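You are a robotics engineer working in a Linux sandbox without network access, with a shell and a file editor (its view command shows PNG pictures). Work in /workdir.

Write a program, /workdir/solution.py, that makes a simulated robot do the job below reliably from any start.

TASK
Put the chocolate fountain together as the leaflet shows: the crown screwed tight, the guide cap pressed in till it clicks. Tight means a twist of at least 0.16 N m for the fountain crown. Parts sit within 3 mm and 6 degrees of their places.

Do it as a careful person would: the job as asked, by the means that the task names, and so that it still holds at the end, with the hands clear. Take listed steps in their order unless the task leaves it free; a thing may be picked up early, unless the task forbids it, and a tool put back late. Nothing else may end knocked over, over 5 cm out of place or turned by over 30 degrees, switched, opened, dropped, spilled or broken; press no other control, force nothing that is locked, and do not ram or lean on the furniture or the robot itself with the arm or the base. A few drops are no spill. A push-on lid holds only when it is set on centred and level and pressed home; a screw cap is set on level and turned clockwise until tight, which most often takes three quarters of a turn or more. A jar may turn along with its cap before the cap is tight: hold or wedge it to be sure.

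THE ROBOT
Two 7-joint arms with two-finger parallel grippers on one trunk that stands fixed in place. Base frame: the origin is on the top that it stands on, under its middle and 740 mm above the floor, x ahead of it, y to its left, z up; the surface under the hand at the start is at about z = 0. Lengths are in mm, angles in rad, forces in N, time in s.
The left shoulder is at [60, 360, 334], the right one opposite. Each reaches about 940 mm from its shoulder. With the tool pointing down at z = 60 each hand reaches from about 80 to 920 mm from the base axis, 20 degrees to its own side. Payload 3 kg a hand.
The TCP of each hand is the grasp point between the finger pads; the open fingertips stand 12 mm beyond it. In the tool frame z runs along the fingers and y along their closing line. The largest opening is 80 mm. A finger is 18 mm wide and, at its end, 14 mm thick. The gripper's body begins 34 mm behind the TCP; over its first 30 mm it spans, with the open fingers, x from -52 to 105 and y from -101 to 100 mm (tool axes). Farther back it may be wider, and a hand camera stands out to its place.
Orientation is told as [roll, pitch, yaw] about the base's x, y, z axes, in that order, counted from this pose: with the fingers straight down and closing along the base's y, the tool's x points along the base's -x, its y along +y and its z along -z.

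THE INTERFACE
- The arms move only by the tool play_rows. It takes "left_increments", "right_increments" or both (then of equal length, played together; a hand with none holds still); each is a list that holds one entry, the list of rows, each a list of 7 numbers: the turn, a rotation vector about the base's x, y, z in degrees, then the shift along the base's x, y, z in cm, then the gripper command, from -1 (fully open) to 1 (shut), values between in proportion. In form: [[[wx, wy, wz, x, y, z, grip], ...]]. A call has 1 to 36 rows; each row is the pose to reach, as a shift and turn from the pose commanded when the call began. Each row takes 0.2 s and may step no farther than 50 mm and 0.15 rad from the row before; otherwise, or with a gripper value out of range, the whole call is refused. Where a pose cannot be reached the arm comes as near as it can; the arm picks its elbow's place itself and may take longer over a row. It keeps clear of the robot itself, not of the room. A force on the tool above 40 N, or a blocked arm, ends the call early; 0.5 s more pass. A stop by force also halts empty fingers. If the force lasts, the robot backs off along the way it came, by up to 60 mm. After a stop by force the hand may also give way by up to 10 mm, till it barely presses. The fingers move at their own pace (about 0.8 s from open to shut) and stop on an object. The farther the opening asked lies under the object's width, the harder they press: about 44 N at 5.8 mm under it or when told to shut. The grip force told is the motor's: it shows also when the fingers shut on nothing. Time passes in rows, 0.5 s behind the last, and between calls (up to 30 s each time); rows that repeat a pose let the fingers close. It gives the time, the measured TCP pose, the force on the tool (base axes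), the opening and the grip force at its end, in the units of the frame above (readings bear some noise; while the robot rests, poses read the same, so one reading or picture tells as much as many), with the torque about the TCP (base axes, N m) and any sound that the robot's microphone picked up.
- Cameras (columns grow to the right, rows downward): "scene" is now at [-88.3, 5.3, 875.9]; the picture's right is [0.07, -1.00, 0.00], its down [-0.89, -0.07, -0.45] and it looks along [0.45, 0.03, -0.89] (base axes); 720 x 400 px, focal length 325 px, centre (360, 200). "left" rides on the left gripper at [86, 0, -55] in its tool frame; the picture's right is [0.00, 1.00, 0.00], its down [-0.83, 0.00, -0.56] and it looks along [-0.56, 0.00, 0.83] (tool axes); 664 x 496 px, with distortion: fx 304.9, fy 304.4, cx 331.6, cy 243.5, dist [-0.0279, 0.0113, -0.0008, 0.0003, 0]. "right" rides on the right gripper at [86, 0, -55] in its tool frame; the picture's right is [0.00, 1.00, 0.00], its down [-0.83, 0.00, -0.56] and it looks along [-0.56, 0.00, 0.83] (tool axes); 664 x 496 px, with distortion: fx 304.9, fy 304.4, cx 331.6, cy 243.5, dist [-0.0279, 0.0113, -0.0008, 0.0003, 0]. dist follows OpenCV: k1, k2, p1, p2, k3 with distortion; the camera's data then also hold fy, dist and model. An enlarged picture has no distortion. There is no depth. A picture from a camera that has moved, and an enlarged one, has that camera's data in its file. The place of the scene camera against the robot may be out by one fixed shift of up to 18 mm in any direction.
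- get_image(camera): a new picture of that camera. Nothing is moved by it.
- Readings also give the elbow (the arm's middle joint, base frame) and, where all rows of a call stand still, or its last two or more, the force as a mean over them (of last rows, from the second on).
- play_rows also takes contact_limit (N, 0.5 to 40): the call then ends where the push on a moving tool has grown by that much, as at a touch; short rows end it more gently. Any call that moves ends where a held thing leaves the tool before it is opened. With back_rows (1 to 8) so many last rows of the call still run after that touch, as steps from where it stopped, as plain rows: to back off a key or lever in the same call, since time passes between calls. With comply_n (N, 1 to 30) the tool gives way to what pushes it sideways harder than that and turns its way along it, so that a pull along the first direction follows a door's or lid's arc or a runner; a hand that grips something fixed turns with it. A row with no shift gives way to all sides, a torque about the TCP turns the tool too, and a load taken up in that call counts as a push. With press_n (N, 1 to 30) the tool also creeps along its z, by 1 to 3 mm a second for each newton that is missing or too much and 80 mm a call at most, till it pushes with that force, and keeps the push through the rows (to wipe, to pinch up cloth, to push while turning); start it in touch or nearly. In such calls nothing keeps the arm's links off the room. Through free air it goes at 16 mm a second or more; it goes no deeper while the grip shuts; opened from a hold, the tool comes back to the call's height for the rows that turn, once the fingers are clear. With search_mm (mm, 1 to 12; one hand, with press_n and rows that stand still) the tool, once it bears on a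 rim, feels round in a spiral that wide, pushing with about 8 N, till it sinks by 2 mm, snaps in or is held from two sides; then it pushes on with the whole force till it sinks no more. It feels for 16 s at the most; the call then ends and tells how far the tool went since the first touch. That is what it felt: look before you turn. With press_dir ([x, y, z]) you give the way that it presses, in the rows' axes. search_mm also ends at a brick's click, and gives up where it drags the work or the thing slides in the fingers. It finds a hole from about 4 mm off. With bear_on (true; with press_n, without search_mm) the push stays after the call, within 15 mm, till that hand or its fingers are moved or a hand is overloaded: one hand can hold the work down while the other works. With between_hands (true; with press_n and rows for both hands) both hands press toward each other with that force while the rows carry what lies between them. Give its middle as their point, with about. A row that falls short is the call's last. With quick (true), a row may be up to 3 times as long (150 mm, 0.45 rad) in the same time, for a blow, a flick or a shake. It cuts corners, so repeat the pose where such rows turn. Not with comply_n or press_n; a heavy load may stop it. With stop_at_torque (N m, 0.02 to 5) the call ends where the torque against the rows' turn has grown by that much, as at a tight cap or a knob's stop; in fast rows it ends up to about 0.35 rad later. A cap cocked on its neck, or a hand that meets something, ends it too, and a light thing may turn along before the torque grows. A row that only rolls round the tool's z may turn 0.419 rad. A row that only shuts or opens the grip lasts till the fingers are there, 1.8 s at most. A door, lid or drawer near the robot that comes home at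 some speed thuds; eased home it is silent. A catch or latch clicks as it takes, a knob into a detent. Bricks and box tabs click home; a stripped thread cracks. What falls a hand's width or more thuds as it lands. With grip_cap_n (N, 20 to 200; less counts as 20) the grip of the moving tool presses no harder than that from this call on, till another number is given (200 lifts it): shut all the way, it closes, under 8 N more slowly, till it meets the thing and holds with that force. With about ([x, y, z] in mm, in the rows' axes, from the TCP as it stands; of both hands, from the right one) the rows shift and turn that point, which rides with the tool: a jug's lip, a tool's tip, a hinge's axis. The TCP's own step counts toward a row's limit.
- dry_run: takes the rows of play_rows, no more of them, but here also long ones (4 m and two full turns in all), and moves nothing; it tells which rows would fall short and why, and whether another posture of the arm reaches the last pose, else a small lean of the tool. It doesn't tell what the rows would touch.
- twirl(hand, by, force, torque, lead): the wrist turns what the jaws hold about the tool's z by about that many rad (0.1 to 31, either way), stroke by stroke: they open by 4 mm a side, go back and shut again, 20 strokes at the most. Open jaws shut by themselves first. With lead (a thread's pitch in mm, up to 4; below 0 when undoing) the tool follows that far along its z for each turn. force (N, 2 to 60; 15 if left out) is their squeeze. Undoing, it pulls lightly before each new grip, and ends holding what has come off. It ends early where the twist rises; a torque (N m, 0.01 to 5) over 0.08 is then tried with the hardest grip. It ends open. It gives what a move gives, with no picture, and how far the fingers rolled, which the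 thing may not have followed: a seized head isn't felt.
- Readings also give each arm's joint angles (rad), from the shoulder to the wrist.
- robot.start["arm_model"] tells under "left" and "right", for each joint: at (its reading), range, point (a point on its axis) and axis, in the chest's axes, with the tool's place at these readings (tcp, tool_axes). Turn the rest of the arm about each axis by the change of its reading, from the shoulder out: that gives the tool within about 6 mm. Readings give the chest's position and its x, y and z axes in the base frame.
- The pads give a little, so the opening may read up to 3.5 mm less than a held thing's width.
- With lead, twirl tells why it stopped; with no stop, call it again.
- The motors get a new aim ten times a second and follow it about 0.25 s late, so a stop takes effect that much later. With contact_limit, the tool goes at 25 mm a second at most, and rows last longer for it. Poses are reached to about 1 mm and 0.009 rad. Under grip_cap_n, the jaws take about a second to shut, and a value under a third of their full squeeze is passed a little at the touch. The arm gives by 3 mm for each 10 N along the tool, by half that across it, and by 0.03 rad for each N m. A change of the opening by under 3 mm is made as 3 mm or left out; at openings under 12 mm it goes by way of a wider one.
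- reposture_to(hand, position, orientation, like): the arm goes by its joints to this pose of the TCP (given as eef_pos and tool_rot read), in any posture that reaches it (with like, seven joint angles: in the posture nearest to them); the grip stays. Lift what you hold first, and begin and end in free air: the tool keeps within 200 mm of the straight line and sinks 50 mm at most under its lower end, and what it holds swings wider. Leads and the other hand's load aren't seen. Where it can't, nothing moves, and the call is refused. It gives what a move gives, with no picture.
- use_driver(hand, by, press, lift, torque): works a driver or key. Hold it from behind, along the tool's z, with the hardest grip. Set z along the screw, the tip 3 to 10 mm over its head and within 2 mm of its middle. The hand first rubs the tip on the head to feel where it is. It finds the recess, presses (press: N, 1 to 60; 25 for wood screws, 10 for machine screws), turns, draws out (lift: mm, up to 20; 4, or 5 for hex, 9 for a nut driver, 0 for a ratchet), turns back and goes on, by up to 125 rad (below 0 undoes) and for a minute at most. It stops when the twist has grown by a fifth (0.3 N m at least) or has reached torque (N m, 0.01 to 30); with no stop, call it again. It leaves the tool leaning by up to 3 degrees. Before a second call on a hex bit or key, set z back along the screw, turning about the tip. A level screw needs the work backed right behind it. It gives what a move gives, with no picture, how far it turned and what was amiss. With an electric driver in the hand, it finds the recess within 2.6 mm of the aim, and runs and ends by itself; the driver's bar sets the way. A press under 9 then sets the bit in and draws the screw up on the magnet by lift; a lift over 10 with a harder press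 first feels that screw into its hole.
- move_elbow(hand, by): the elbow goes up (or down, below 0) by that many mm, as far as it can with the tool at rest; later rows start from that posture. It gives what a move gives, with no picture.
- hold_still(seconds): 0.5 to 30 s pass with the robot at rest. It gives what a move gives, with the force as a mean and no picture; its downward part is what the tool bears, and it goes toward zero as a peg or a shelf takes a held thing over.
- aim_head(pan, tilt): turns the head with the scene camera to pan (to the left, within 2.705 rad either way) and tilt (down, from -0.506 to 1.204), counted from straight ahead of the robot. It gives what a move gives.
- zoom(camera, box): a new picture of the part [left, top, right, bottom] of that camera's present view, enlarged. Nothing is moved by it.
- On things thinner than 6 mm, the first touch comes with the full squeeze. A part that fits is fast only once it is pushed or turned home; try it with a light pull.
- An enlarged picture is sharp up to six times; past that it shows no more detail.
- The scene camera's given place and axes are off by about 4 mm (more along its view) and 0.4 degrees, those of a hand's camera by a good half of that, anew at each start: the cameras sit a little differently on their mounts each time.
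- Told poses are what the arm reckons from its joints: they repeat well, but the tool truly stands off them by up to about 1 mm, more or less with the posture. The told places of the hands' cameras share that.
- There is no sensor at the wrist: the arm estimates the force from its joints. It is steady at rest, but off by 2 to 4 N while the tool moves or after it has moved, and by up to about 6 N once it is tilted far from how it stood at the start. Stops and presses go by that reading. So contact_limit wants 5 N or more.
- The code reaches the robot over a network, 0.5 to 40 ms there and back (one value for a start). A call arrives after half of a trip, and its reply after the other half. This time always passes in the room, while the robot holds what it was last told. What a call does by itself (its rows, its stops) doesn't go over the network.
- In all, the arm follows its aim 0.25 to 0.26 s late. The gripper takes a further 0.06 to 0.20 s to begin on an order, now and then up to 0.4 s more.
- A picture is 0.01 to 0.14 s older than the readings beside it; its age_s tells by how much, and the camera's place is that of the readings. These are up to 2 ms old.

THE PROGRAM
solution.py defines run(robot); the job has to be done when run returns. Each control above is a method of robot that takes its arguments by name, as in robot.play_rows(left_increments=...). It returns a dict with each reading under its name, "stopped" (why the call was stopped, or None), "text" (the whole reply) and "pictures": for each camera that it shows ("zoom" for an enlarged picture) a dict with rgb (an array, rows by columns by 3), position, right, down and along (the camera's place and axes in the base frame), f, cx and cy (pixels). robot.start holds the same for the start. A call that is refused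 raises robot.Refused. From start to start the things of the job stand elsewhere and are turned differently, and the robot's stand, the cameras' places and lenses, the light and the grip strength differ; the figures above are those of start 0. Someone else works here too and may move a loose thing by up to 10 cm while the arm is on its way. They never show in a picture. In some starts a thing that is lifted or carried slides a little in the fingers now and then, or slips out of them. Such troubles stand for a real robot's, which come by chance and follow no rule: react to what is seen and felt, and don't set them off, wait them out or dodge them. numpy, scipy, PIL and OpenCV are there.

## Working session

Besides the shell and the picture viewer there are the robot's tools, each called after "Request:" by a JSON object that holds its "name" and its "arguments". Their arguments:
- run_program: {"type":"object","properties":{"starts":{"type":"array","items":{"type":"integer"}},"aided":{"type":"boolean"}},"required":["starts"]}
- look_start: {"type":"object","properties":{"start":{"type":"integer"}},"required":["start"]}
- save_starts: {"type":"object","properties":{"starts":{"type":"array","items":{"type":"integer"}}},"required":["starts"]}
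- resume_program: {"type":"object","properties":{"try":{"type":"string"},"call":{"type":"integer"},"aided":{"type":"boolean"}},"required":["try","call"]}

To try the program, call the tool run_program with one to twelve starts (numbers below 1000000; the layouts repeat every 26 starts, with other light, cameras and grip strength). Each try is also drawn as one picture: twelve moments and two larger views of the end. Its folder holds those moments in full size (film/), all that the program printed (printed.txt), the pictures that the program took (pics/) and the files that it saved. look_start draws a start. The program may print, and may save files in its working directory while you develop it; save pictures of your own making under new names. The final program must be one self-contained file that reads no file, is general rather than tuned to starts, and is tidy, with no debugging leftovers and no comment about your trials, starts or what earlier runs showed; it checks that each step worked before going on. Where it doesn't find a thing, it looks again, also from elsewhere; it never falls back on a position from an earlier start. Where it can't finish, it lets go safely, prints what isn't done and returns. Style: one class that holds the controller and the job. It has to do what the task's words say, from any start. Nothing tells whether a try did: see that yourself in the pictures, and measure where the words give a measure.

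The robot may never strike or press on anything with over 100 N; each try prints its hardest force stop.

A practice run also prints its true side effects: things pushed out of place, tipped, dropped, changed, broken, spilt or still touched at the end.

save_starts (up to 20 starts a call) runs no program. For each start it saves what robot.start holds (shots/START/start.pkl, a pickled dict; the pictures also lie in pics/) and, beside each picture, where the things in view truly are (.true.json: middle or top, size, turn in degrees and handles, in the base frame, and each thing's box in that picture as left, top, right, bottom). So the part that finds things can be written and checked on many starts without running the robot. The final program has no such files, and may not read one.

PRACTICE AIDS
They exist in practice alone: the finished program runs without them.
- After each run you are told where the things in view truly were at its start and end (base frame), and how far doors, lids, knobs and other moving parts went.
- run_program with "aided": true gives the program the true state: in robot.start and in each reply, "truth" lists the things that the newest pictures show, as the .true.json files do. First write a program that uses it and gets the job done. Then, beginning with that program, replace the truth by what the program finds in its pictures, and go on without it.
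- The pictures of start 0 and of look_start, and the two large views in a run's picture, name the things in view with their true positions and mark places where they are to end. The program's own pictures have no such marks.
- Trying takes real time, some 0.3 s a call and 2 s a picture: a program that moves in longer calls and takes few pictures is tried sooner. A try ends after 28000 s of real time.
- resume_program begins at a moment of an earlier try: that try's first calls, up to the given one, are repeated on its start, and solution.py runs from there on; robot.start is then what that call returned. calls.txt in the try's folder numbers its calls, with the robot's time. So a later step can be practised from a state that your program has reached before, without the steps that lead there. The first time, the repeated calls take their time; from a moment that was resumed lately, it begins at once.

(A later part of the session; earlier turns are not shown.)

```bash
cd /workdir && cat src/d_vision.py
```

```text
# ---------------------------------------------------------------- seeing
# A view is a picture with its camera and the solids that may hide things in it. Things in it that are
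# accounted for are blanked out: known ones altogether, traced ones along their edges.

EDGE_FLOOR = 3.0
ANY_WAY_UP = (5, 5, 0.2, 0.5)  # the doubt about a fallen part


def view_of(picture):
    return Record(rgb=np.float32(picture["rgb"]), eye=np.array(picture["position"], float), focal=picture["f"],
                  axes=np.column_stack([picture["right"], picture["down"], picture["along"]]),
                  centre=np.array([picture["cx"], picture["cy"]]) - 0.5, solids=[], known=[], traced=[], fields={},
                  blurred={})


def hidden(shape, points, eye):
    """Which points (in the shape's frame) the shape hides from the eye."""
    ray = eye - points
    (r0, z0, r1, z1), (nr, nz) = shape.faces.T, shape.normals.T
    level = nr * r0 + nz * z0 - nz * points[:, 2:]
    slope = nz * ray[:, 2:]
    pp, pr, rr = ((a[:, :2] * b[:, :2]).sum(1, keepdims=True) for a, b in ((points, points), (points, ray), (ray, ray)))
    a, b, c = nr ** 2 * rr - slope ** 2, nr ** 2 * pr + level * slope, nr ** 2 * pp - level ** 2
    root = np.sqrt(np.maximum(b * b - a * c, 0))
    t = (np.stack([root, -root]) - b) / np.where(abs(a) < 1e-9, 1e-9, a)
    r = np.sqrt(np.maximum(pp + 2 * pr * t + rr * t * t, 0)) - r0
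    z = points[:, 2:] + ray[:, 2:] * t - z0
    share = (r * (r1 - r0) + z * (z1 - z0)) / ((r1 - r0) ** 2 + (z1 - z0) ** 2)
    behind = ((t > 0) & (t < 1) & (share >= 0) & (share <= 1) & (abs(nr * r + nz * z) < 0.01)).any((0, 2))
    if shape.flight:
        radius, _, foot, top, pitch, thickness = shape.flight
        x, y, z = (points + unit(ray) * np.arange(1, 40, 1.2)[:, None, None]).T
        under = (top - z + np.arctan2(y, x) * pitch / (2 * np.pi)) % pitch
        behind |= ((np.hypot(x, y) < radius) & (under < thickness) & (z + under > foot) & (z + under < top)).any(1)
    return behind


def flanks(shape, eye):
    """Edge samples where the line of sight grazes the turned faces."""
    rows = [np.zeros((0, 13))]
    for (r0, z0, r1, z1), (nr, nz) in zip(shape.faces, shape.normals):
        cosine = (r0 - nz * (eye[2] - z0) / nr) / (np.hypot(*eye[:2]) + 1e-6) if nr > 0.01 else 2
        if abs(cosine) < 1:
            for out in round_about_z(heading(eye) + np.arccos(cosine) * np.array([1, -1]))[0]:
                normal, toward = nr * out + nz * Z, 0.01 * unit(eye - r0 * out - z0 * Z)
                rows.append(straight_edge(r0 * out + z0 * Z, r1 * out + z1 * Z, normal + toward, normal - toward))
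    return np.vstack(rows)


def project(view, points):
    local = (points - view.eye) @ view.axes
    return local[..., :2] / np.maximum(local[..., 2:], 1) * view.focal + view.centre


def in_picture(view, pixels, margin=4):
    return ((pixels > margin) & (pixels < np.array(view.rgb.shape[1::-1]) - 1 - margin)).all(-1)


def outline(view, shape, where, count, cropped=True):
    """About so many visible edge samples of a shape: points, pixels, outward normals, weights."""
    eye = apply(np.linalg.inv(where), view.eye)
    rows = np.vstack([shape.edges, flanks(shape, eye)])
    first, second = (((eye - rows[:, :3]) * rows[:, k:k + 3]).sum(1) > 0 for k in (6, 9))
    rows = np.column_stack([rows, first != second])[(first != second) | (first & (rows[:, 12] > 0))]
    if cropped:
        rows = rows[in_picture(view, project(view, apply(where, rows[:, :3])))]
    rows = rows[np.unique(np.linspace(0, len(rows), 2 * count, endpoint=False).astype(int))] if len(rows) else rows
    lifted = rows[:, :3] + 0.2 * unit(rows[:, 6:9] + rows[:, 9:12])
    free = ~hidden(shape, lifted, eye)
    for solid, at in view.solids if cropped else []:
        inverse = np.linalg.inv(at)
        free[free] = ~hidden(solid, apply(inverse @ where, lifted[free]), apply(inverse, view.eye))
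    rows, lifted = rows[free], lifted[free]
    points, rim = apply(where, rows[:, :3]), rows[:, 13] > 0
    if shape.black:
        rim[rim] = ~hidden(shape, lifted[rim], 2 * lifted[rim] - eye)
    pixels = project(view, points)
    normals = unit(project(view, apply(where, rows[:, :3] + 0.1 * rows[:, 3:6])) - pixels)[:, ::-1] * (1, -1)
    normals *= np.where(((project(view, apply(where, lifted)) - pixels) * normals).sum(1) < 0, -1, 1)[:, None]
    inner = shape.creases * (0.4 if shape.black and not cropped else 1)
    return Record(points=points, pixels=pixels, normals=normals, rim=rim, weights=np.where(rim, 1.0, inner))


def edge_field(view, shrink):
    """Per pixel of a reduced picture: twice the direction across the edge there, as a complex number."""
    shrink = max(1, int(round(shrink)))
    key = (shrink, len(view.known))
    if key not in view.fields:
        size = np.array(view.rgb.shape[1::-1]) // shrink
        small = cv2.resize(view.rgb[:size[1] * shrink, :size[0] * shrink], tuple(size), interpolation=cv2.INTER_AREA)
        small = cv2.GaussianBlur(small, (0, 0), 0.7)
        dx, dy = (cv2.Sobel(small, cv2.CV_32F, *order, scale=1 / 8) for order in ((1, 0), (0, 1)))
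        xx, yy, xy = ((a * b).sum(2) for a, b in ((dx, dx), (dy, dy), (dx, dy)))
        field = (xx - yy + 2j * xy) / (xx + yy + EDGE_FLOOR ** 2)
        mask = np.zeros(field.shape, np.uint8)
        for shape, where in view.known:
            pixels = project(view, apply(where, shape.edges[:, :3]))
            cv2.fillConvexPoly(mask, cv2.convexHull(np.int32((pixels + 0.5) / shrink)), 1)
        for shape, where in view.traced:
            columns, rows = np.int32(outline(view, shape, where, 3000).pixels / shrink).T
            mask[np.minimum(rows, size[1] - 1), np.minimum(columns, size[0] - 1)] = 1
        field[cv2.dilate(mask, np.ones((3, 3))) > 0] = 0
        view.fields[key] = np.pad(field[1:-1, 1:-1], 1).astype(np.complex64)
    return view.fields[key], shrink


def scan(view, shape, where, shifts, step, count=70, cropped=True):
    """How well (-1 to 1) the outline matches the picture for each shift of a pose."""
    seen = outline(view, shape, where, count, cropped)
    if len(seen.points) < 10:
        return np.zeros(len(shifts))
    field, shrink = edge_field(view, 0.6 * step * view.focal / np.linalg.norm(seen.points.mean(0) - view.eye))
    points, shifts = (np.float32(p @ view.axes) for p in (seen.points - view.eye, shifts))
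    scale = np.float32(view.focal / shrink) / np.maximum(points[:, 2] + shifts[:, 2:], 1)
    column, row = (np.clip((points[:, k] + shifts[:, k:k + 1]) * scale + np.float32((view.centre[k] + 0.5) / shrink),
                           0, field.shape[1 - k] - 1).astype(np.int32) for k in (0, 1))
    wanted = np.complex64((seen.normals @ (1, -1j)) ** 2 * seen.weights / seen.weights.sum())
    return (field.ravel()[row * field.shape[1] + column] @ wanted).real


def nearest_edges(view, seen, reach):
    """For each sample: how many pixels along its normal the likeliest edge lies, and how clear it is."""
    blur = 1 if reach < 8 else 2 if reach < 20 else 3
    if blur not in view.blurred:
        view.blurred[blur] = cv2.GaussianBlur(view.rgb, (0, 0), 0.7 * blur)
    stride = 0.5 * blur
    offsets = np.arange(-int(reach / stride) - 2, int(reach / stride) + 3) * stride
    sideways = np.array([-3, -1, 1, 3])[:, None, None, None] * (seen.normals[:, None, ::-1] * (1, -1))
    spots = np.float32(seen.pixels[:, None] + offsets[:, None] * seen.normals[:, None] + sideways)
    colours = cv2.remap(view.blurred[blur], spots.reshape(-1, len(offsets), 2), None, cv2.INTER_CUBIC,
                        borderMode=cv2.BORDER_REPLICATE).reshape(4, -1, len(offsets), 3).mean(0)
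    contrast = np.linalg.norm(colours[:, 2:] - colours[:, :-2], axis=2)
    before, peak, after = contrast[:, :-2], contrast[:, 1:-1], contrast[:, 2:]
    bend = np.maximum(2 * peak - before - after, 1e-6)
    offsets = offsets[2:-2] + stride * np.clip((after - before) / bend / 2, -1, 1)
    clear = (peak >= before) * (peak > after) * peak ** 2 / (peak ** 2 + EDGE_FLOOR ** 2)
    best = np.argmax(clear * peak ** 0.3 * np.exp(-(offsets / reach) ** 2), axis=1)[:, None]
    return np.take_along_axis(offsets, best, 1)[:, 0], np.take_along_axis(clear, best, 1)[:, 0]


def refine(views, shape, where, doubt, reach=2.0):
    """Pulls a pose onto the edges. The doubt of the start is (sideways, height, tilt, yaw)."""
    start, pivot = where, (0, 0, shape.height / 2)
    stiffness = np.diag(np.array(doubt, float)[[0, 0, 1, 2, 2, 3]] ** -2)
    for width in np.geomspace(reach, 0.3, 6).repeat(2):
        centre, axes = apply(where, pivot), where[:3, :3]
        normal = stiffness.copy()
        pull = stiffness @ np.hstack([(apply(start, pivot) - centre) @ axes, turn_between(where, start) @ axes])
        hits = total = 0
        for view in views:
            seen = outline(view, shape, where, 220)
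            if len(seen.points) < 10:
                continue
            local = (seen.points - view.eye) @ view.axes
            pixel = np.median(local[:, 2]) / view.focal
            offsets, clear = nearest_edges(view, seen, max(2.0, 1.5 * width / pixel))
            slant = -(seen.normals * local[:, :2]).sum(1, keepdims=True) / local[:, 2:]
            across = np.hstack([seen.normals, slant]) @ view.axes.T * (view.focal * pixel / local[:, 2:])
            rates = np.hstack([across @ axes, np.cross(seen.points - centre, across) @ axes])
            errors, spread = offsets * pixel, max(0.5 * width, 0.8 * pixel)
            weights = seen.weights * clear / (1 + (errors / spread) ** 2) ** 2 * 40 / seen.weights.sum() / spread ** 2
            normal += rates.T @ (rates * weights[:, None])
            pull += rates.T @ (errors * weights)
            hits += seen.weights @ (clear * (abs(errors) < max(0.3, 1.2 * pixel)))
            total += seen.weights.sum()
        step = np.linalg.solve(normal, pull)
        where = moved(where, axes @ step[:3], axes @ step[3:], centre)
    return Record(pose=where, match=hits / max(total, 30))


def off_centre(view, point):
    """0 in the middle of the picture, 1 at its border."""
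    return np.max(abs(2 * project(view, point) / view.rgb.shape[1::-1] - 1))


def looks_black(view, shape, where):
    """Whether the picture is much darker just inside the outline than just outside it."""
    seen = outline(view, shape, where, 60)
    pixels = seen.pixels[seen.rim]
    across = 1.5 * view.focal / np.linalg.norm(where[:3, 3] - view.eye) * seen.normals[seen.rim]
    if len(pixels) < 10:
        return False
    inside, outside = (cv2.remap(view.rgb, np.float32(pixels + side * across)[None], None, cv2.INTER_LINEAR).mean(2)
                       for side in (-1, 1.5))
    return np.percentile(inside, 65) < 0.5 * np.percentile(outside, 75)


def search(views, shape, guesses, shifts, doubt, cropped=True):
    """The best fit among all the shifts of all the guessed poses."""
    step, peaks, fits = np.linalg.norm(shifts[1] - shifts[0]), [], []
    for guess in guesses:
        view = min(views, key=lambda view: off_centre(view, middle(shape, guess)))
        scores = scan(view, shape, guess, shifts, step, cropped=cropped)
        peaks.append((scores.max(), moved(guess, shifts[scores.argmax()]), view))
    for score, where, view in sorted(peaks, key=lambda peak: -peak[0])[:8 + min(len(peaks) // 7, 16)]:
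        fit = refine([view], shape, where, doubt, max(0.5, 1.2 * step))
        wrong_colour = not cropped and looks_black(view, shape, fit.pose) != shape.black
        fits.append(Record(pose=fit.pose, match=fit.match, quality=(fit.match + score) / 2 - 0.2 * wrong_colour))
    return max(fits, key=lambda fit: fit.quality)


def measure(views, shape, guesses, shifts, doubt):
    """The exact pose of a shape in close views. The last view is the one that shows its key."""
    fit = search(views[:1], shape, guesses, shifts, doubt)
    if shape.keyed:
        turns = [fit.pose @ pose(turn=Z * yaw) for yaw in np.radians(np.arange(-45, 45, 5))]
        fit = search(views[-1:], shape, turns, grid(0.6, 0.3), (0.5, 0.5, 0.003, 0.1))
    return refine(views, shape, fit.pose, doubt, 0.6)


def levelled(views, shape, where):
    """A measured pose, made exactly upright if it is nearly so."""
    if angle(where[:3, 2], Z) > 0.04:
        return where
    level = moved(where, turn=swing(where[:3, 2], Z), about=middle(shape, where))
    return refine(views, shape, level, (1, 1, 1e-4, 0.1), 0.8).pose


def attitude(views, shape, guesses):
    """The exact pose of a part that may lie any way up, in close views from two sides."""
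    fits = []
    for first, second in (views, views[::-1]):
        where = search([first], shape, guesses, grid(14, 2), ANY_WAY_UP).pose
        for size in (0.06,) if slender(shape) else (0.3, 0.12):
            turns = size * grid(1, 1, *where[:3, :2].T)
            jiggled = [moved(where, turn=turn, about=middle(shape, where)) for turn in turns]
            where = search([first], shape, spun(shape, jiggled), grid(5, 1), ANY_WAY_UP).pose
        sight = np.arange(-20, 21)[:, None] * unit(middle(shape, where) - first.eye)
        where = moved(where, sight[scan(second, shape, where, sight, 1.5).argmax()])
        fits.append(refine(views, shape, where, ANY_WAY_UP))
    return max(fits, key=lambda fit: fit.match)


def spun(shape, poses, ways=8):
    """The poses; those of the auger turned about its axis in several ways, as each looks different."""
    yaws = np.arange(ways if shape.flight else 1) * 2 * np.pi / ways
    return [where @ pose(turn=Z * yaw) for where in poses for yaw in yaws]


def upright(shape, places):
    """Poses of a part that stands on the board at one of these places."""
    return spun(shape, [pose((x, y, BOARD_TOP)) for x, y, *_ in places])


def leaning(shape, places):
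    """Poses of a low part that has one side on the board's edge and the other on the table."""
    spans = np.unique(np.maximum(shape.radius * np.array([1.1, 1.6]), 2 * BOARD_TOP))
    return [pose((x, y, BOARD_TOP * shape.radius / span), axis * np.arcsin(BOARD_TOP / span))
            for x, y, *_ in places for span in spans for axis in round_about_z(np.arange(8) * np.pi / 4)[0]
            if not slender(shape)]


def fallen(shape, places, fountain=None):
    """Poses of a part that has come down at one of these places, or there on the fountain."""
    tilts, ways, poses = (0, 30, 55, 80, 105, 135, 180) if shape is not SPACER else (0, 30, 60, 90), 14, []
    if slender(shape):
        tilts, ways = (0, 78, 92, 104) if fountain else (92,), 63
    elif shape.radius > shape.height:  # a tier leans, or lies on its back
        tilts, ways = (0, 8, 16, 25, 36, 50, 130, 180), shape.radius / 1.6
    for tilt in np.radians(tilts):
        count = 1 + int(ways * np.sin(tilt))
        for axis in round_about_z(np.arange(count) * 2 * np.pi / count)[0]:
            for place in places:
                where = pose(place, axis * tilt) @ pose(-Z * shape.height / 2)
                points, ground = skeleton(shape, where), place[2]
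                if fountain:
                    ring = np.linalg.norm(points[:, :2] - fountain.pose[:2, 3], axis=1) / RADII[1]
                    relief = fountain.shape.relief.take(ring.astype(int), mode="clip")
                    ground = np.maximum(ground, fountain.pose[2, 3] + relief)
                poses.append(moved(where, Z * (ground - points[:, 2]).max()))
    return spun(shape, poses, 3)
```

```bash
cd /workdir && sed -n 1,400p src/e_job.py
```

```text
# ---------------------------------------------------------------- the controller and the job

class FountainBuilder:
    """One arm works at a time while the other waits at the side. A setback raises RuntimeError.

    A thing is "seen" when its pose is roughly known and "exact" when it has been measured close up.
    """

    def __init__(self, robot):
        self.robot, self.readings, self.lens = robot, dict(robot.start), {}
        self.arms = [Record(name=name, side=side, opening=80, lens_error=None,
                            shoulder=np.add(robot.start["chest position"], robot.start["arm_model"][name]["point"][0]))
                     for name, side in (("left", 1), ("right", -1))]
        for self.arm in self.arms:
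            self.learn_lens(self.arm.name, robot.start, self.tool())
        self.fountain = Record(shape=BASE, pose=None, seen=False, exact=False)
        self.parts = [Record(shape=shape, grip=grip, width=width, seat=seat, play=play, guided=guided, pose=None,
                             seen=False, exact=False, clicked=False, tried=[])
                      for shape, grip, width, seat, play, guided in STEPS]
        self.fitted, self.fixtures, self.board, self.held, self.hold = [], [], pose(), None, None

    # ------------------------------------------------------------ the job

    def run(self):
        try:
            for action, tries in ((self.survey, 4), (self.measure_base, 6), (self.assemble, 18), (self.park, 4)):
                self.persist(action, tries)
            print("The fountain is together: the crown is tight and the cap has clicked.")
        except Exception as trouble:
            print(f"Stopped: {trouble}. Not done:", ", ".join(part.shape.name for part in self.parts) or "parking")
            self.let_go()

    def persist(self, action, tries):
        for left in reversed(range(tries)):
            try:
                return action()
            except RuntimeError as trouble:
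                if not left:
                    raise
                print(f"Trying again: {trouble}.")
                self.back_off()

    def back_off(self):
        """Rises clear of the work, with the part if it is still in the fingers."""
        if not self.held:
            self.set_opening(min(80, self.gap() + 18))
        rise = self.fountain.shape.height + 50 + (self.held.grip if self.held else TIP) - self.tool()[2, 3]
        self.follow([moved(self.tool(), Z * max(rise, 0))], 15)

    def let_go(self):
        for action in (self.back_off, self.set_aside, self.park):
            try:
                if self.held or action != self.set_aside:
                    action()
            except RuntimeError as trouble:
                print(f"While letting go: {trouble}.")

    def assemble(self):
        while self.parts:
            self.install(self.parts[0])
            self.fitted.append(part := self.parts.pop(0))
            self.fountain.shape = stacked(self.fountain.shape, part.shape, part.seat)

    def install(self, part):
        """Gets a part onto its seat from wherever it is, and makes it fast there."""
        finish = {SMALL.name: self.seat_tiers, CROWN.name: self.tighten_crown, CAP.name: self.press_cap}
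        for _ in range(12):
            too_soon = [other for other in self.parts[1:] if other.seen and self.on_axis(other)]
            if self.held is part and angle(self.hold[:3, 2], -Z) < 0.18 and self.serves(self.arm, part):
                self.insert(part)
            elif self.held:
                self.set_aside()
            elif too_soon:
                self.take(too_soon[-1])
            elif self.on_axis(part) and self.is_seated(part, part.play + 2.5):
                return finish[part.shape.name](part) if part.shape.name in finish else None
            else:
                self.take(part)
        raise RuntimeError(f"the {part.shape.name} does not get onto its seat")

    def on_axis(self, part):
        return part.pose is not None and np.hypot(*apply(np.linalg.inv(self.fountain.pose), part.pose[:3, 3])[:2]) < 6

    def serves(self, arm, part):
        """Whether an arm reaches high enough over the fountain to fit the part."""
        return strain(arm, stance(arm, self.fountain.pose, self.fountain.shape.height + part.grip + 25, 0)) < 1.5

    # ------------------------------------------------------------ taking and setting down

    def take(self, part):
        name = part.shape.name
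        if not (part.seen and self.on_axis(part)):
            self.locate(part)
        plan = self.plan_grasp(part, self.arms)
        self.use(plan.arm)
        place, top = middle(part.shape, part.pose), skeleton(part.shape, part.pose)[:, 2].max()
        self.travel(self.viewpoint(place, top + 45, 0, roll_of(plan.arm, plan.tool), part), plan.opening)
        if self.inspect(part, enough=0.3) < 0.72 or not stands(part):
            if not self.examine(part, part.pose, 0.55):
                raise RuntimeError(f"the {name} can't be made out")
        plan = self.plan_grasp(part, [self.arm])
        plan = plan if plan.cost < BARRED else self.plan_grasp(part, self.arms)
        part.exact = False
        if plan.cost >= BARRED:
            return self.take(self.in_the_way(part))
        part.tried.append(plan.tool)
        self.use(plan.arm)
        up = self.fountain.pose[:3, 2] if self.on_axis(part) else upward(plan.tool)
        self.travel(self.over(part, plan.tool, up, 10), plan.opening)
        if self.feel_way(plan.tool) > 3:
            raise RuntimeError(f"the hand met something on its way to the {name}")
        self.set_opening(0)
        if self.gap() < EMPTY or stands(part) and abs(self.gap() - part.width) > 5:
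            raise RuntimeError(f"the fingers did not close on the {name}")
        self.held, self.hold = part, np.linalg.inv(self.tool()) @ part.pose
        self.hold[1, 3] -= apply(np.linalg.inv(self.tool()), plan.tool[:3, 3])[1]  # the fingers centre it
        if part.shape is SPACER and self.hold[2, 2] > 0:  # it is the same either way up
            self.hold = self.hold @ pose(Z * SPACER.height, X * np.pi)
        if part.shape is AUGER and stands(part) and len(self.fixtures) == 1:
            self.fixtures.append((PEG, part.pose))
        return self.move([moved(self.tool(), 40 * up)], 10)

    def in_the_way(self, part):
        """The neighbour that has to be moved before a hand can get at the next part."""
        for other in self.parts[1:] if part is self.parts[0] else []:
            if other.seen and apart(other.pose[:3, 3], part.pose[:3, 3]) < 280:
                where, other.pose = other.pose, None
                freed, other.pose = self.plan_grasp(part, self.arms).cost < BARRED, where
                if freed:
                    return other
        raise RuntimeError(f"no hand can get at the {part.shape.name}")

    @staticmethod
    def over(part, tool, up, gap):
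        """The tool drawn back till its fingertips are a gap over the part."""
        return moved(tool, ((skeleton(part.shape, part.pose) @ up).max() + gap
                            - (apply(tool, fingers(part.width)) @ up).min()) * up)

    def plan_grasp(self, part, arms):
        """The easiest way to take a part with one of these arms."""
        plans, floor = [], skeleton(part.shape, part.pose)[:, 2].min()
        for where, height, spare, holds in ways_to_hold(part):
            options = []
            for arm in arms:
                detour, serves = effort(arm, part.pose[:3, 3]) + 0.3 * (arm is not self.arm), self.serves(arm, part)
                for (lean, aside, cost), roll in product(holds, np.linspace(-3.1, 3.1, 41)):
                    tool = stance(arm, where, height, roll, lean, aside)
                    if tool[2, 2] < -0.5:
                        tips = apply(tool, fingers(part.width + spare))
                        lift = max(0, (np.maximum(self.grounded(tips)[:, 2], floor) + 2 - tips[:, 2]).max())
                        cost += detour + 5 * (cost < 5 and not serves) + lift / 4 + BARRED * (lift > 9)
                        cost += 4 * sum((abs(tool - old) < (0.4, 0.4, 0.4, 15)).all() for old in part.tried)
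                        options.append((cost, arm, moved(tool, lift * upward(tool))))
            plans.append(self.easiest(options, min(80, part.width + spare), part))
            if plans[-1].cost < 6:
                break
        return min(plans, key=lambda plan: plan.cost)

    def set_aside(self):
        """Puts the held part down, as upright as the hand allows, where it is easy to take and to fit."""
        part, shape = self.held, self.held.shape
        self.inspect_hold()
        lean = angle(self.hold[:3, 2], -Z)
        tilts = (0, np.pi / 2) if slender(shape) else np.arange(0, lean, 0.1)
        tilt = next((tilt for tilt in tilts if abs(lean - tilt) < STEEPEST
                     and apply(self.lowered(0 * Z, 0, tilt), HAND)[:, 2].min() > 8), lean)
        size = bulk(shape) if tilt else shape.radius
        spots = apply(self.board, box((size - 365, size - 125, 0), (365 - size, 125 - size, 0), 25))
        low, high = (np.minimum(self.from_things(spots + rise * Z), self.from_trunk(spots + rise * Z))
                     for rise in (0, PALM + 10 + (0 if tilt else part.grip)))
        efforts = {arm.name: np.array([effort(arm, spot) for spot in spots]) for arm in self.arms}
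        cost = (np.maximum(size + 35 - low, 0) / 3 + np.maximum(110 - high, 0) / 15 + efforts[self.arm.name]
                + np.min([efforts[arm.name] + 9 * (not self.serves(arm, part)) for arm in self.arms], axis=0)
                + np.linalg.norm(spots - self.tool()[:3, 3], axis=1) / 1000)
        if lean > 0.7:  # the hand must be able to lean either way there
            cost += np.maximum(abs(apart(spots, self.arm.shoulder) - 450) - 60, 0) / 20
        if part is not self.parts[0]:
            cost += np.maximum(280 - apart(spots, self.parts[0].pose[:3, 3]), 0) / 10
        next_hold = pose(apply(self.hold, Z * part.grip), max(lean - 1.2, 0) * unit(swing(Z, -self.hold[:3, 2])))
        body = np.vstack([HAND, apply(next_hold, HAND)]) if tilt > 0.6 else HAND  # left lying, it needs room for both
        tool = self.easiest([(cost[k], self.arm, self.lowered(spots[k], yaw, tilt)) for k in np.argsort(cost)[:30]
                             for yaw in np.arange(16) * np.pi / 8], part.width + 14, body=body).tool
        self.travel(moved(tool, 25 * Z))
        self.feel_way(moved(tool, -4 * Z))
        self.release(upward(tool))

    def lowered(self, spot, yaw, tilt):
        """The tool pose in which the held part, tilted so as to right the hand, just touches down on a spot."""
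        shape, tool = self.held.shape, pose(turn=Z * yaw) @ np.linalg.inv(self.hold)
        tool = moved(tool, turn=tilt * unit(swing(tool[:3, 2], -Z)))
        lowest = apply(tool, np.vstack([skeleton(shape, self.hold), fingers(self.gap())]))[:, 2].min()
        return moved(tool, spot - (*middle(shape, tool @ self.hold)[:2], lowest))

    def release(self, up):
        """Takes the push off first, or a finger that still bears on the part would drag it along."""
        part, push = self.held, self.readings[self.arm.name + "_force"] @ up
        part.pose = self.tool() @ self.hold
        self.follow([moved(self.tool(), (GIVE * max(push, 0) + 0.5) * up)])
        self.held = None
        self.set_opening(part.width + 14)
        self.move([self.over(part, self.tool(), up, 18)], 15)

    # ------------------------------------------------------------ fitting

    def insert(self, part):
        """Lines the held part up over the fountain, lowers it as far as it goes and lets go."""
        top = self.fountain.shape.height
        above = top + (25 if part.shape.keyed or slender(part.shape) else 12)
        self.aim(part, above)
        if not self.inspect_hold():
            return self.set_aside()
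        axis, seat = self.fountain.pose[:3, 2], self.fountain.pose @ pose(Z * part.seat)
        yaw = heading((self.tool() @ self.hold)[:3, 0] @ seat[:3, :3])
        tool = seat @ pose(turn=Z * (yaw - part.shape.keyed * wrap(yaw, np.pi / 2))) @ np.linalg.inv(self.hold)
        self.move([moved(tool, (above - part.seat) * axis)], 25)
        self.settle(moved(tool, (above - part.seat) * axis))
        # The palm must stay over the auger's tip, so the lower rings slide the last of their way down the tube.
        lowest = max(-2, top + 3 - PALM - self.height_of(tool))
        goal = moved(tool, lowest * axis)
        rise = lowest + self.feel_way(goal)
        if part.shape.keyed and part.guided < rise < 14:
            rise = lowest + self.coax(goal)
        if rise > part.guided:
            raise RuntimeError(f"the {part.shape.name} did not go on")
        return self.release(axis)

    def aim(self, part, above):
        """Holds the part beside the fountain's top, and measures that top with the same camera."""
        for attempt in range(3):
            if not self.fountain.exact:
                self.measure_base()
            yaws = np.arange(0, 2 * np.pi, np.pi / (2 if part.shape.keyed else 12))
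            tools = [self.fountain.pose @ pose(Z * above, Z * yaw) @ np.linalg.inv(self.hold) for yaw in yaws]
            tool = self.easiest([(0, self.arm, tool) for tool in tools], part.width + 14).tool
            beside = [moved(tool, side * (part.shape.radius + 28) * tool[:3, 1]) for side in (-1, 1)]
            self.travel(min(beside, key=lambda option: strain(self.arm, option)
                            + np.linalg.norm((option - self.tool())[:2, 3]) / 100))
            if self.inspect_top(located=attempt > 0):
                return
        raise RuntimeError("the fountain's top can't be made out")

    def coax(self, goal):
        """Pushes lightly on a keyed part while turning it to and fro. Returns how much of the way is left."""
        start, axis = self.tool(), self.fountain.pose[:3, 2]
        for yaw in np.radians([3, -3, 6, -6, 9, -9]):
            sunk = self.height_of(start) - self.height_of(self.tool())
            if sunk < 4:
                self.follow([moved(start, -sunk * axis, yaw * axis, self.fountain.pose[:3, 3])], rest=3, press_n=6)
        return self.feel_way(moved(self.tool(), (self.height_of(goal) - self.height_of(self.tool())) * axis))

    def height_of(self, where):
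        """Height over the fountain's foot, along its axis."""
        return (where - self.fountain.pose)[:3, 3] @ self.fountain.pose[:3, 2]

    def rise(self, part):
        return self.height_of(part.pose) - part.seat

    def wring(self, height, opening, force, stroke=STROKE, **limit):
        """Presses the fingertips on what is at this height and turns it clockwise by one stroke.

        Returns the height at the stroke's end and how far it turned.
        """
        axis = self.fountain.pose[:3, 2]
        over = stance(self.arm, self.fountain.pose, height + TIP + 8, roll_of(self.arm, self.tool()))
        if self.arm.opening != opening:
            self.travel(moved(over, 20 * axis), opening)
            self.move([over], 8)
        start = stance(self.arm, self.fountain.pose, height + TIP + 3, self.arm.side * stroke / 2)
        self.spin(self.arm.side * (roll_of(self.arm, start) - roll_of(self.arm, self.tool())))
        self.settle(start)
        self.follow([self.tool()], rest=4, press_n=force)
        if force > 20:
            drift = np.cross(axis, np.cross((self.tool() - start)[:3, 3], axis))
            self.follow([moved(self.tool(), -1.5 * drift)], press_n=force)
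        self.spin(-stroke, press_n=force, **limit)
        sunk, push = height + TIP - self.height_of(self.tool()), self.readings[self.arm.name + "_force"] @ axis
        turn = self.arm.side * (roll_of(self.arm, start) - roll_of(self.arm, self.tool()))
        self.follow([moved(self.tool(), (GIVE * max(push, 0) + 10 + max(sunk, 0)) * axis)])
        if sunk > 7:
            raise RuntimeError("the fingertips slid off what they were turning")
        return height - sunk, turn

    def seat_tiers(self, part):
        """The upper tiers can catch on their spacers; turning the top one under a push settles both."""
        for force in (9, 9, 14, 9, 14, 18):
            height = self.height_of(part.pose) + DOME
            for _ in range(2):
                height = self.wring(height, 44, force)[0]
            self.move([moved(self.tool(), 40 * self.fountain.pose[:3, 2])], 15)
            if self.is_seated(part, 1.2) and height < part.seat + DOME + 1.2 or not part.seen:
                break
        if not part.seen or self.rise(part) > 2.8:
            raise RuntimeError("the tiers do not settle")

    def tighten_crown(self, part):
        """Runs the crown down, then tightens it under a hard push, which keeps the tube from turning along.

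        The fingertips are wedged in the crown's funnel, so that the stack can't tip away from under them.
        """
        height, opening, tight = self.height_of(part.pose) + FUNNEL, 5, False
        for _ in range(8):
            before, height = height, self.wring(height, opening, 11)[0]
            if before - height < 0.9 and height < part.seat + FUNNEL + 1.2:
                break
        self.wring(height, opening, 30, 1.5)
        for margin in (1.6, 1.6, 1.6, 1.6, 1.3, 1.3, 1.1, 1.1):
            tight = tight or self.wring(height, opening, 30, 1.5, stop_at_torque=margin * TIGHT)[1] < 1.2
        self.move([moved(self.tool(), 30 * self.fountain.pose[:3, 2])], 15)
        if not (self.is_seated(part, 1.5) and tight):
            raise RuntimeError("the crown is not tight on its seat")

    def press_cap(self, part):
        """Pushes on the cap's knob with the shut fingertips, ever harder, till it clicks."""
        axis = self.fountain.pose[:3, 2]
        touch = stance(self.arm, self.fountain.pose, part.seat + CAP.height + TIP, roll_of(self.arm, self.tool()))
        self.set_opening(0)
        self.travel(moved(touch, 12 * axis))
        self.feel_way(moved(touch, -3 * axis))
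        for force, deeper in ((18, 0), (30, 0), (None, 3), (None, 7)):
            if not part.clicked:
                self.follow([moved(self.tool(), -deeper * axis)], rest=5, **({"press_n": force} if force else {}))
        self.follow([moved(self.tool(), 45 * axis)], 15)
        if not (self.is_seated(part, 1.5) and part.clicked):
            raise RuntimeError("the cap has not clicked home")

    # ------------------------------------------------------------ finding things

    def survey(self):
        """With both arms out of the way, the head camera finds the board, the leaflet and the parts."""
        for self.arm in self.arms:
            self.park()
        self.call("aim_head", pan=0.0, tilt=1.05)
        self.learn_lens("scene", self.call("get_image", camera="scene"), pose())
        view = self.look((400, 0, 0), 450, camera="scene")
        guesses = [pose((450, 0, BOARD_TOP), Z * yaw) for yaw in np.arange(0, np.pi, 0.025)]
        board = search([view], BOARD, guesses, grid(240, 7), (10, 0.1, 0.001, 0.03), cropped=False)
        if board.match < 0.5:
            raise RuntimeError("the board can't be seen")
        view.known.append((BOARD, board.pose))
        guesses = [pose((300, 0, 0), Z * yaw) for yaw in np.arange(0, 2 * np.pi, 0.05)]
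        leaflet = search([view], LEAFLET, guesses, grid(400, 7), (10, 0.1, 0.001, 0.05), cropped=False)
        self.board, self.fixtures = board.pose, [(LEAFLET, leaflet.pose)]
        self.take_stock([self.look(place, 215, camera="scene") for place in self.stations()], self.everywhere(), 0.5)
        for part in self.parts:
            if not part.seen and self.fountain.seen:  # most likely the base hides it
                part.pose = moved(pose(self.fountain.pose[:3, 3]), 120 * unit(self.fountain.pose[:3, 3] * (1, 1, 0)))

    def measure_base(self):
        self.locate(self.fountain)
        height = max(210, self.fountain.shape.height + 60 + (self.held.grip if self.held else 0))
        self.travel(self.viewpoint(self.fountain.pose[:3, 3], height, 40 if self.held else 0))
        self.inspect(self.fountain)

    def stations(self):
        return apply(self.board, [(along, 0, 0) for along in (-290, 0, 290)])

    def everywhere(self):
        return apply(self.board, box((-400, -160, 0), (400, 160, 0), 81))

    def grounded(self, points):
        """The places on the board or the table under these points."""
        on_board = (abs(apply(np.linalg.inv(self.board), points)[:, :2]) < (396, 156)).all(1)
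        return np.column_stack([points[:, :2], BOARD_TOP * on_board])

    def take_stock(self, views, places, enough):
        """Finds what the views should show: first where it was, then upright or leaning at these places."""
        loose = sorted(self.loose(), key=lambda part: PLAINEST_FIRST.index(part.shape.name))
        wanted = [thing for thing in [self.fountain] + loose
                  if not thing.seen or min(off_centre(view, thing.pose[:3, 3]) for view in views) < 0.85]
        for stage, needed in enumerate((0.55, 0.7, enough)):
            for thing in [thing for thing in wanted if thing.seen or stage]:
                shape = thing.shape
                guesses = upright(shape, places) if stage else spun(shape, [thing.pose])
                guesses += leaning(shape, places) if stage == 2 else []
                doubt = (5, 3, 0.08 if stage == 2 else 0.02, 0.3)
                fit = search(views, shape, guesses, grid(50 if stage else 25, 2.5), doubt, cropped=False)
                thing.seen = fit.quality > needed
                if thing.seen:
                    wanted = [other for other in wanted if other is not thing]
                    if not thing.exact or apart(fit.pose[:3, 3], thing.pose[:3, 3]) > 6:
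                        thing.pose, thing.exact = fit.pose, False
                    for view in views:
                        view.known.append((shape, fit.pose))
                        view.solids.append((shape, fit.pose))

    def locate(self, thing):
        """Looks from above where the thing was; failing that, over the whole board, from two sides."""
        rounds = [(self.stations(), roll, self.everywhere(), 0.58) for roll in (0.8, -1.2)]
        if thing.pose is not None:
            last = self.grounded(middle(thing.shape, thing.pose)[None])
            rounds.insert(0, (last, None, last + grid(160, 80), 0.66))
        for targets, roll, places, enough in rounds:
            views = [self.overlook(target, roll) for target in targets]
            self.take_stock(views, places, enough)
            if thing.seen or thing is not self.fountain and self.rummage(thing, views, places, roll):
                return
        raise RuntimeError(f"the {thing.shape.name} can't be found")

    def rummage(self, part, views, places, roll):
        """Looks for a part that has fallen over, or into the pan. Says whether it was found."""
```

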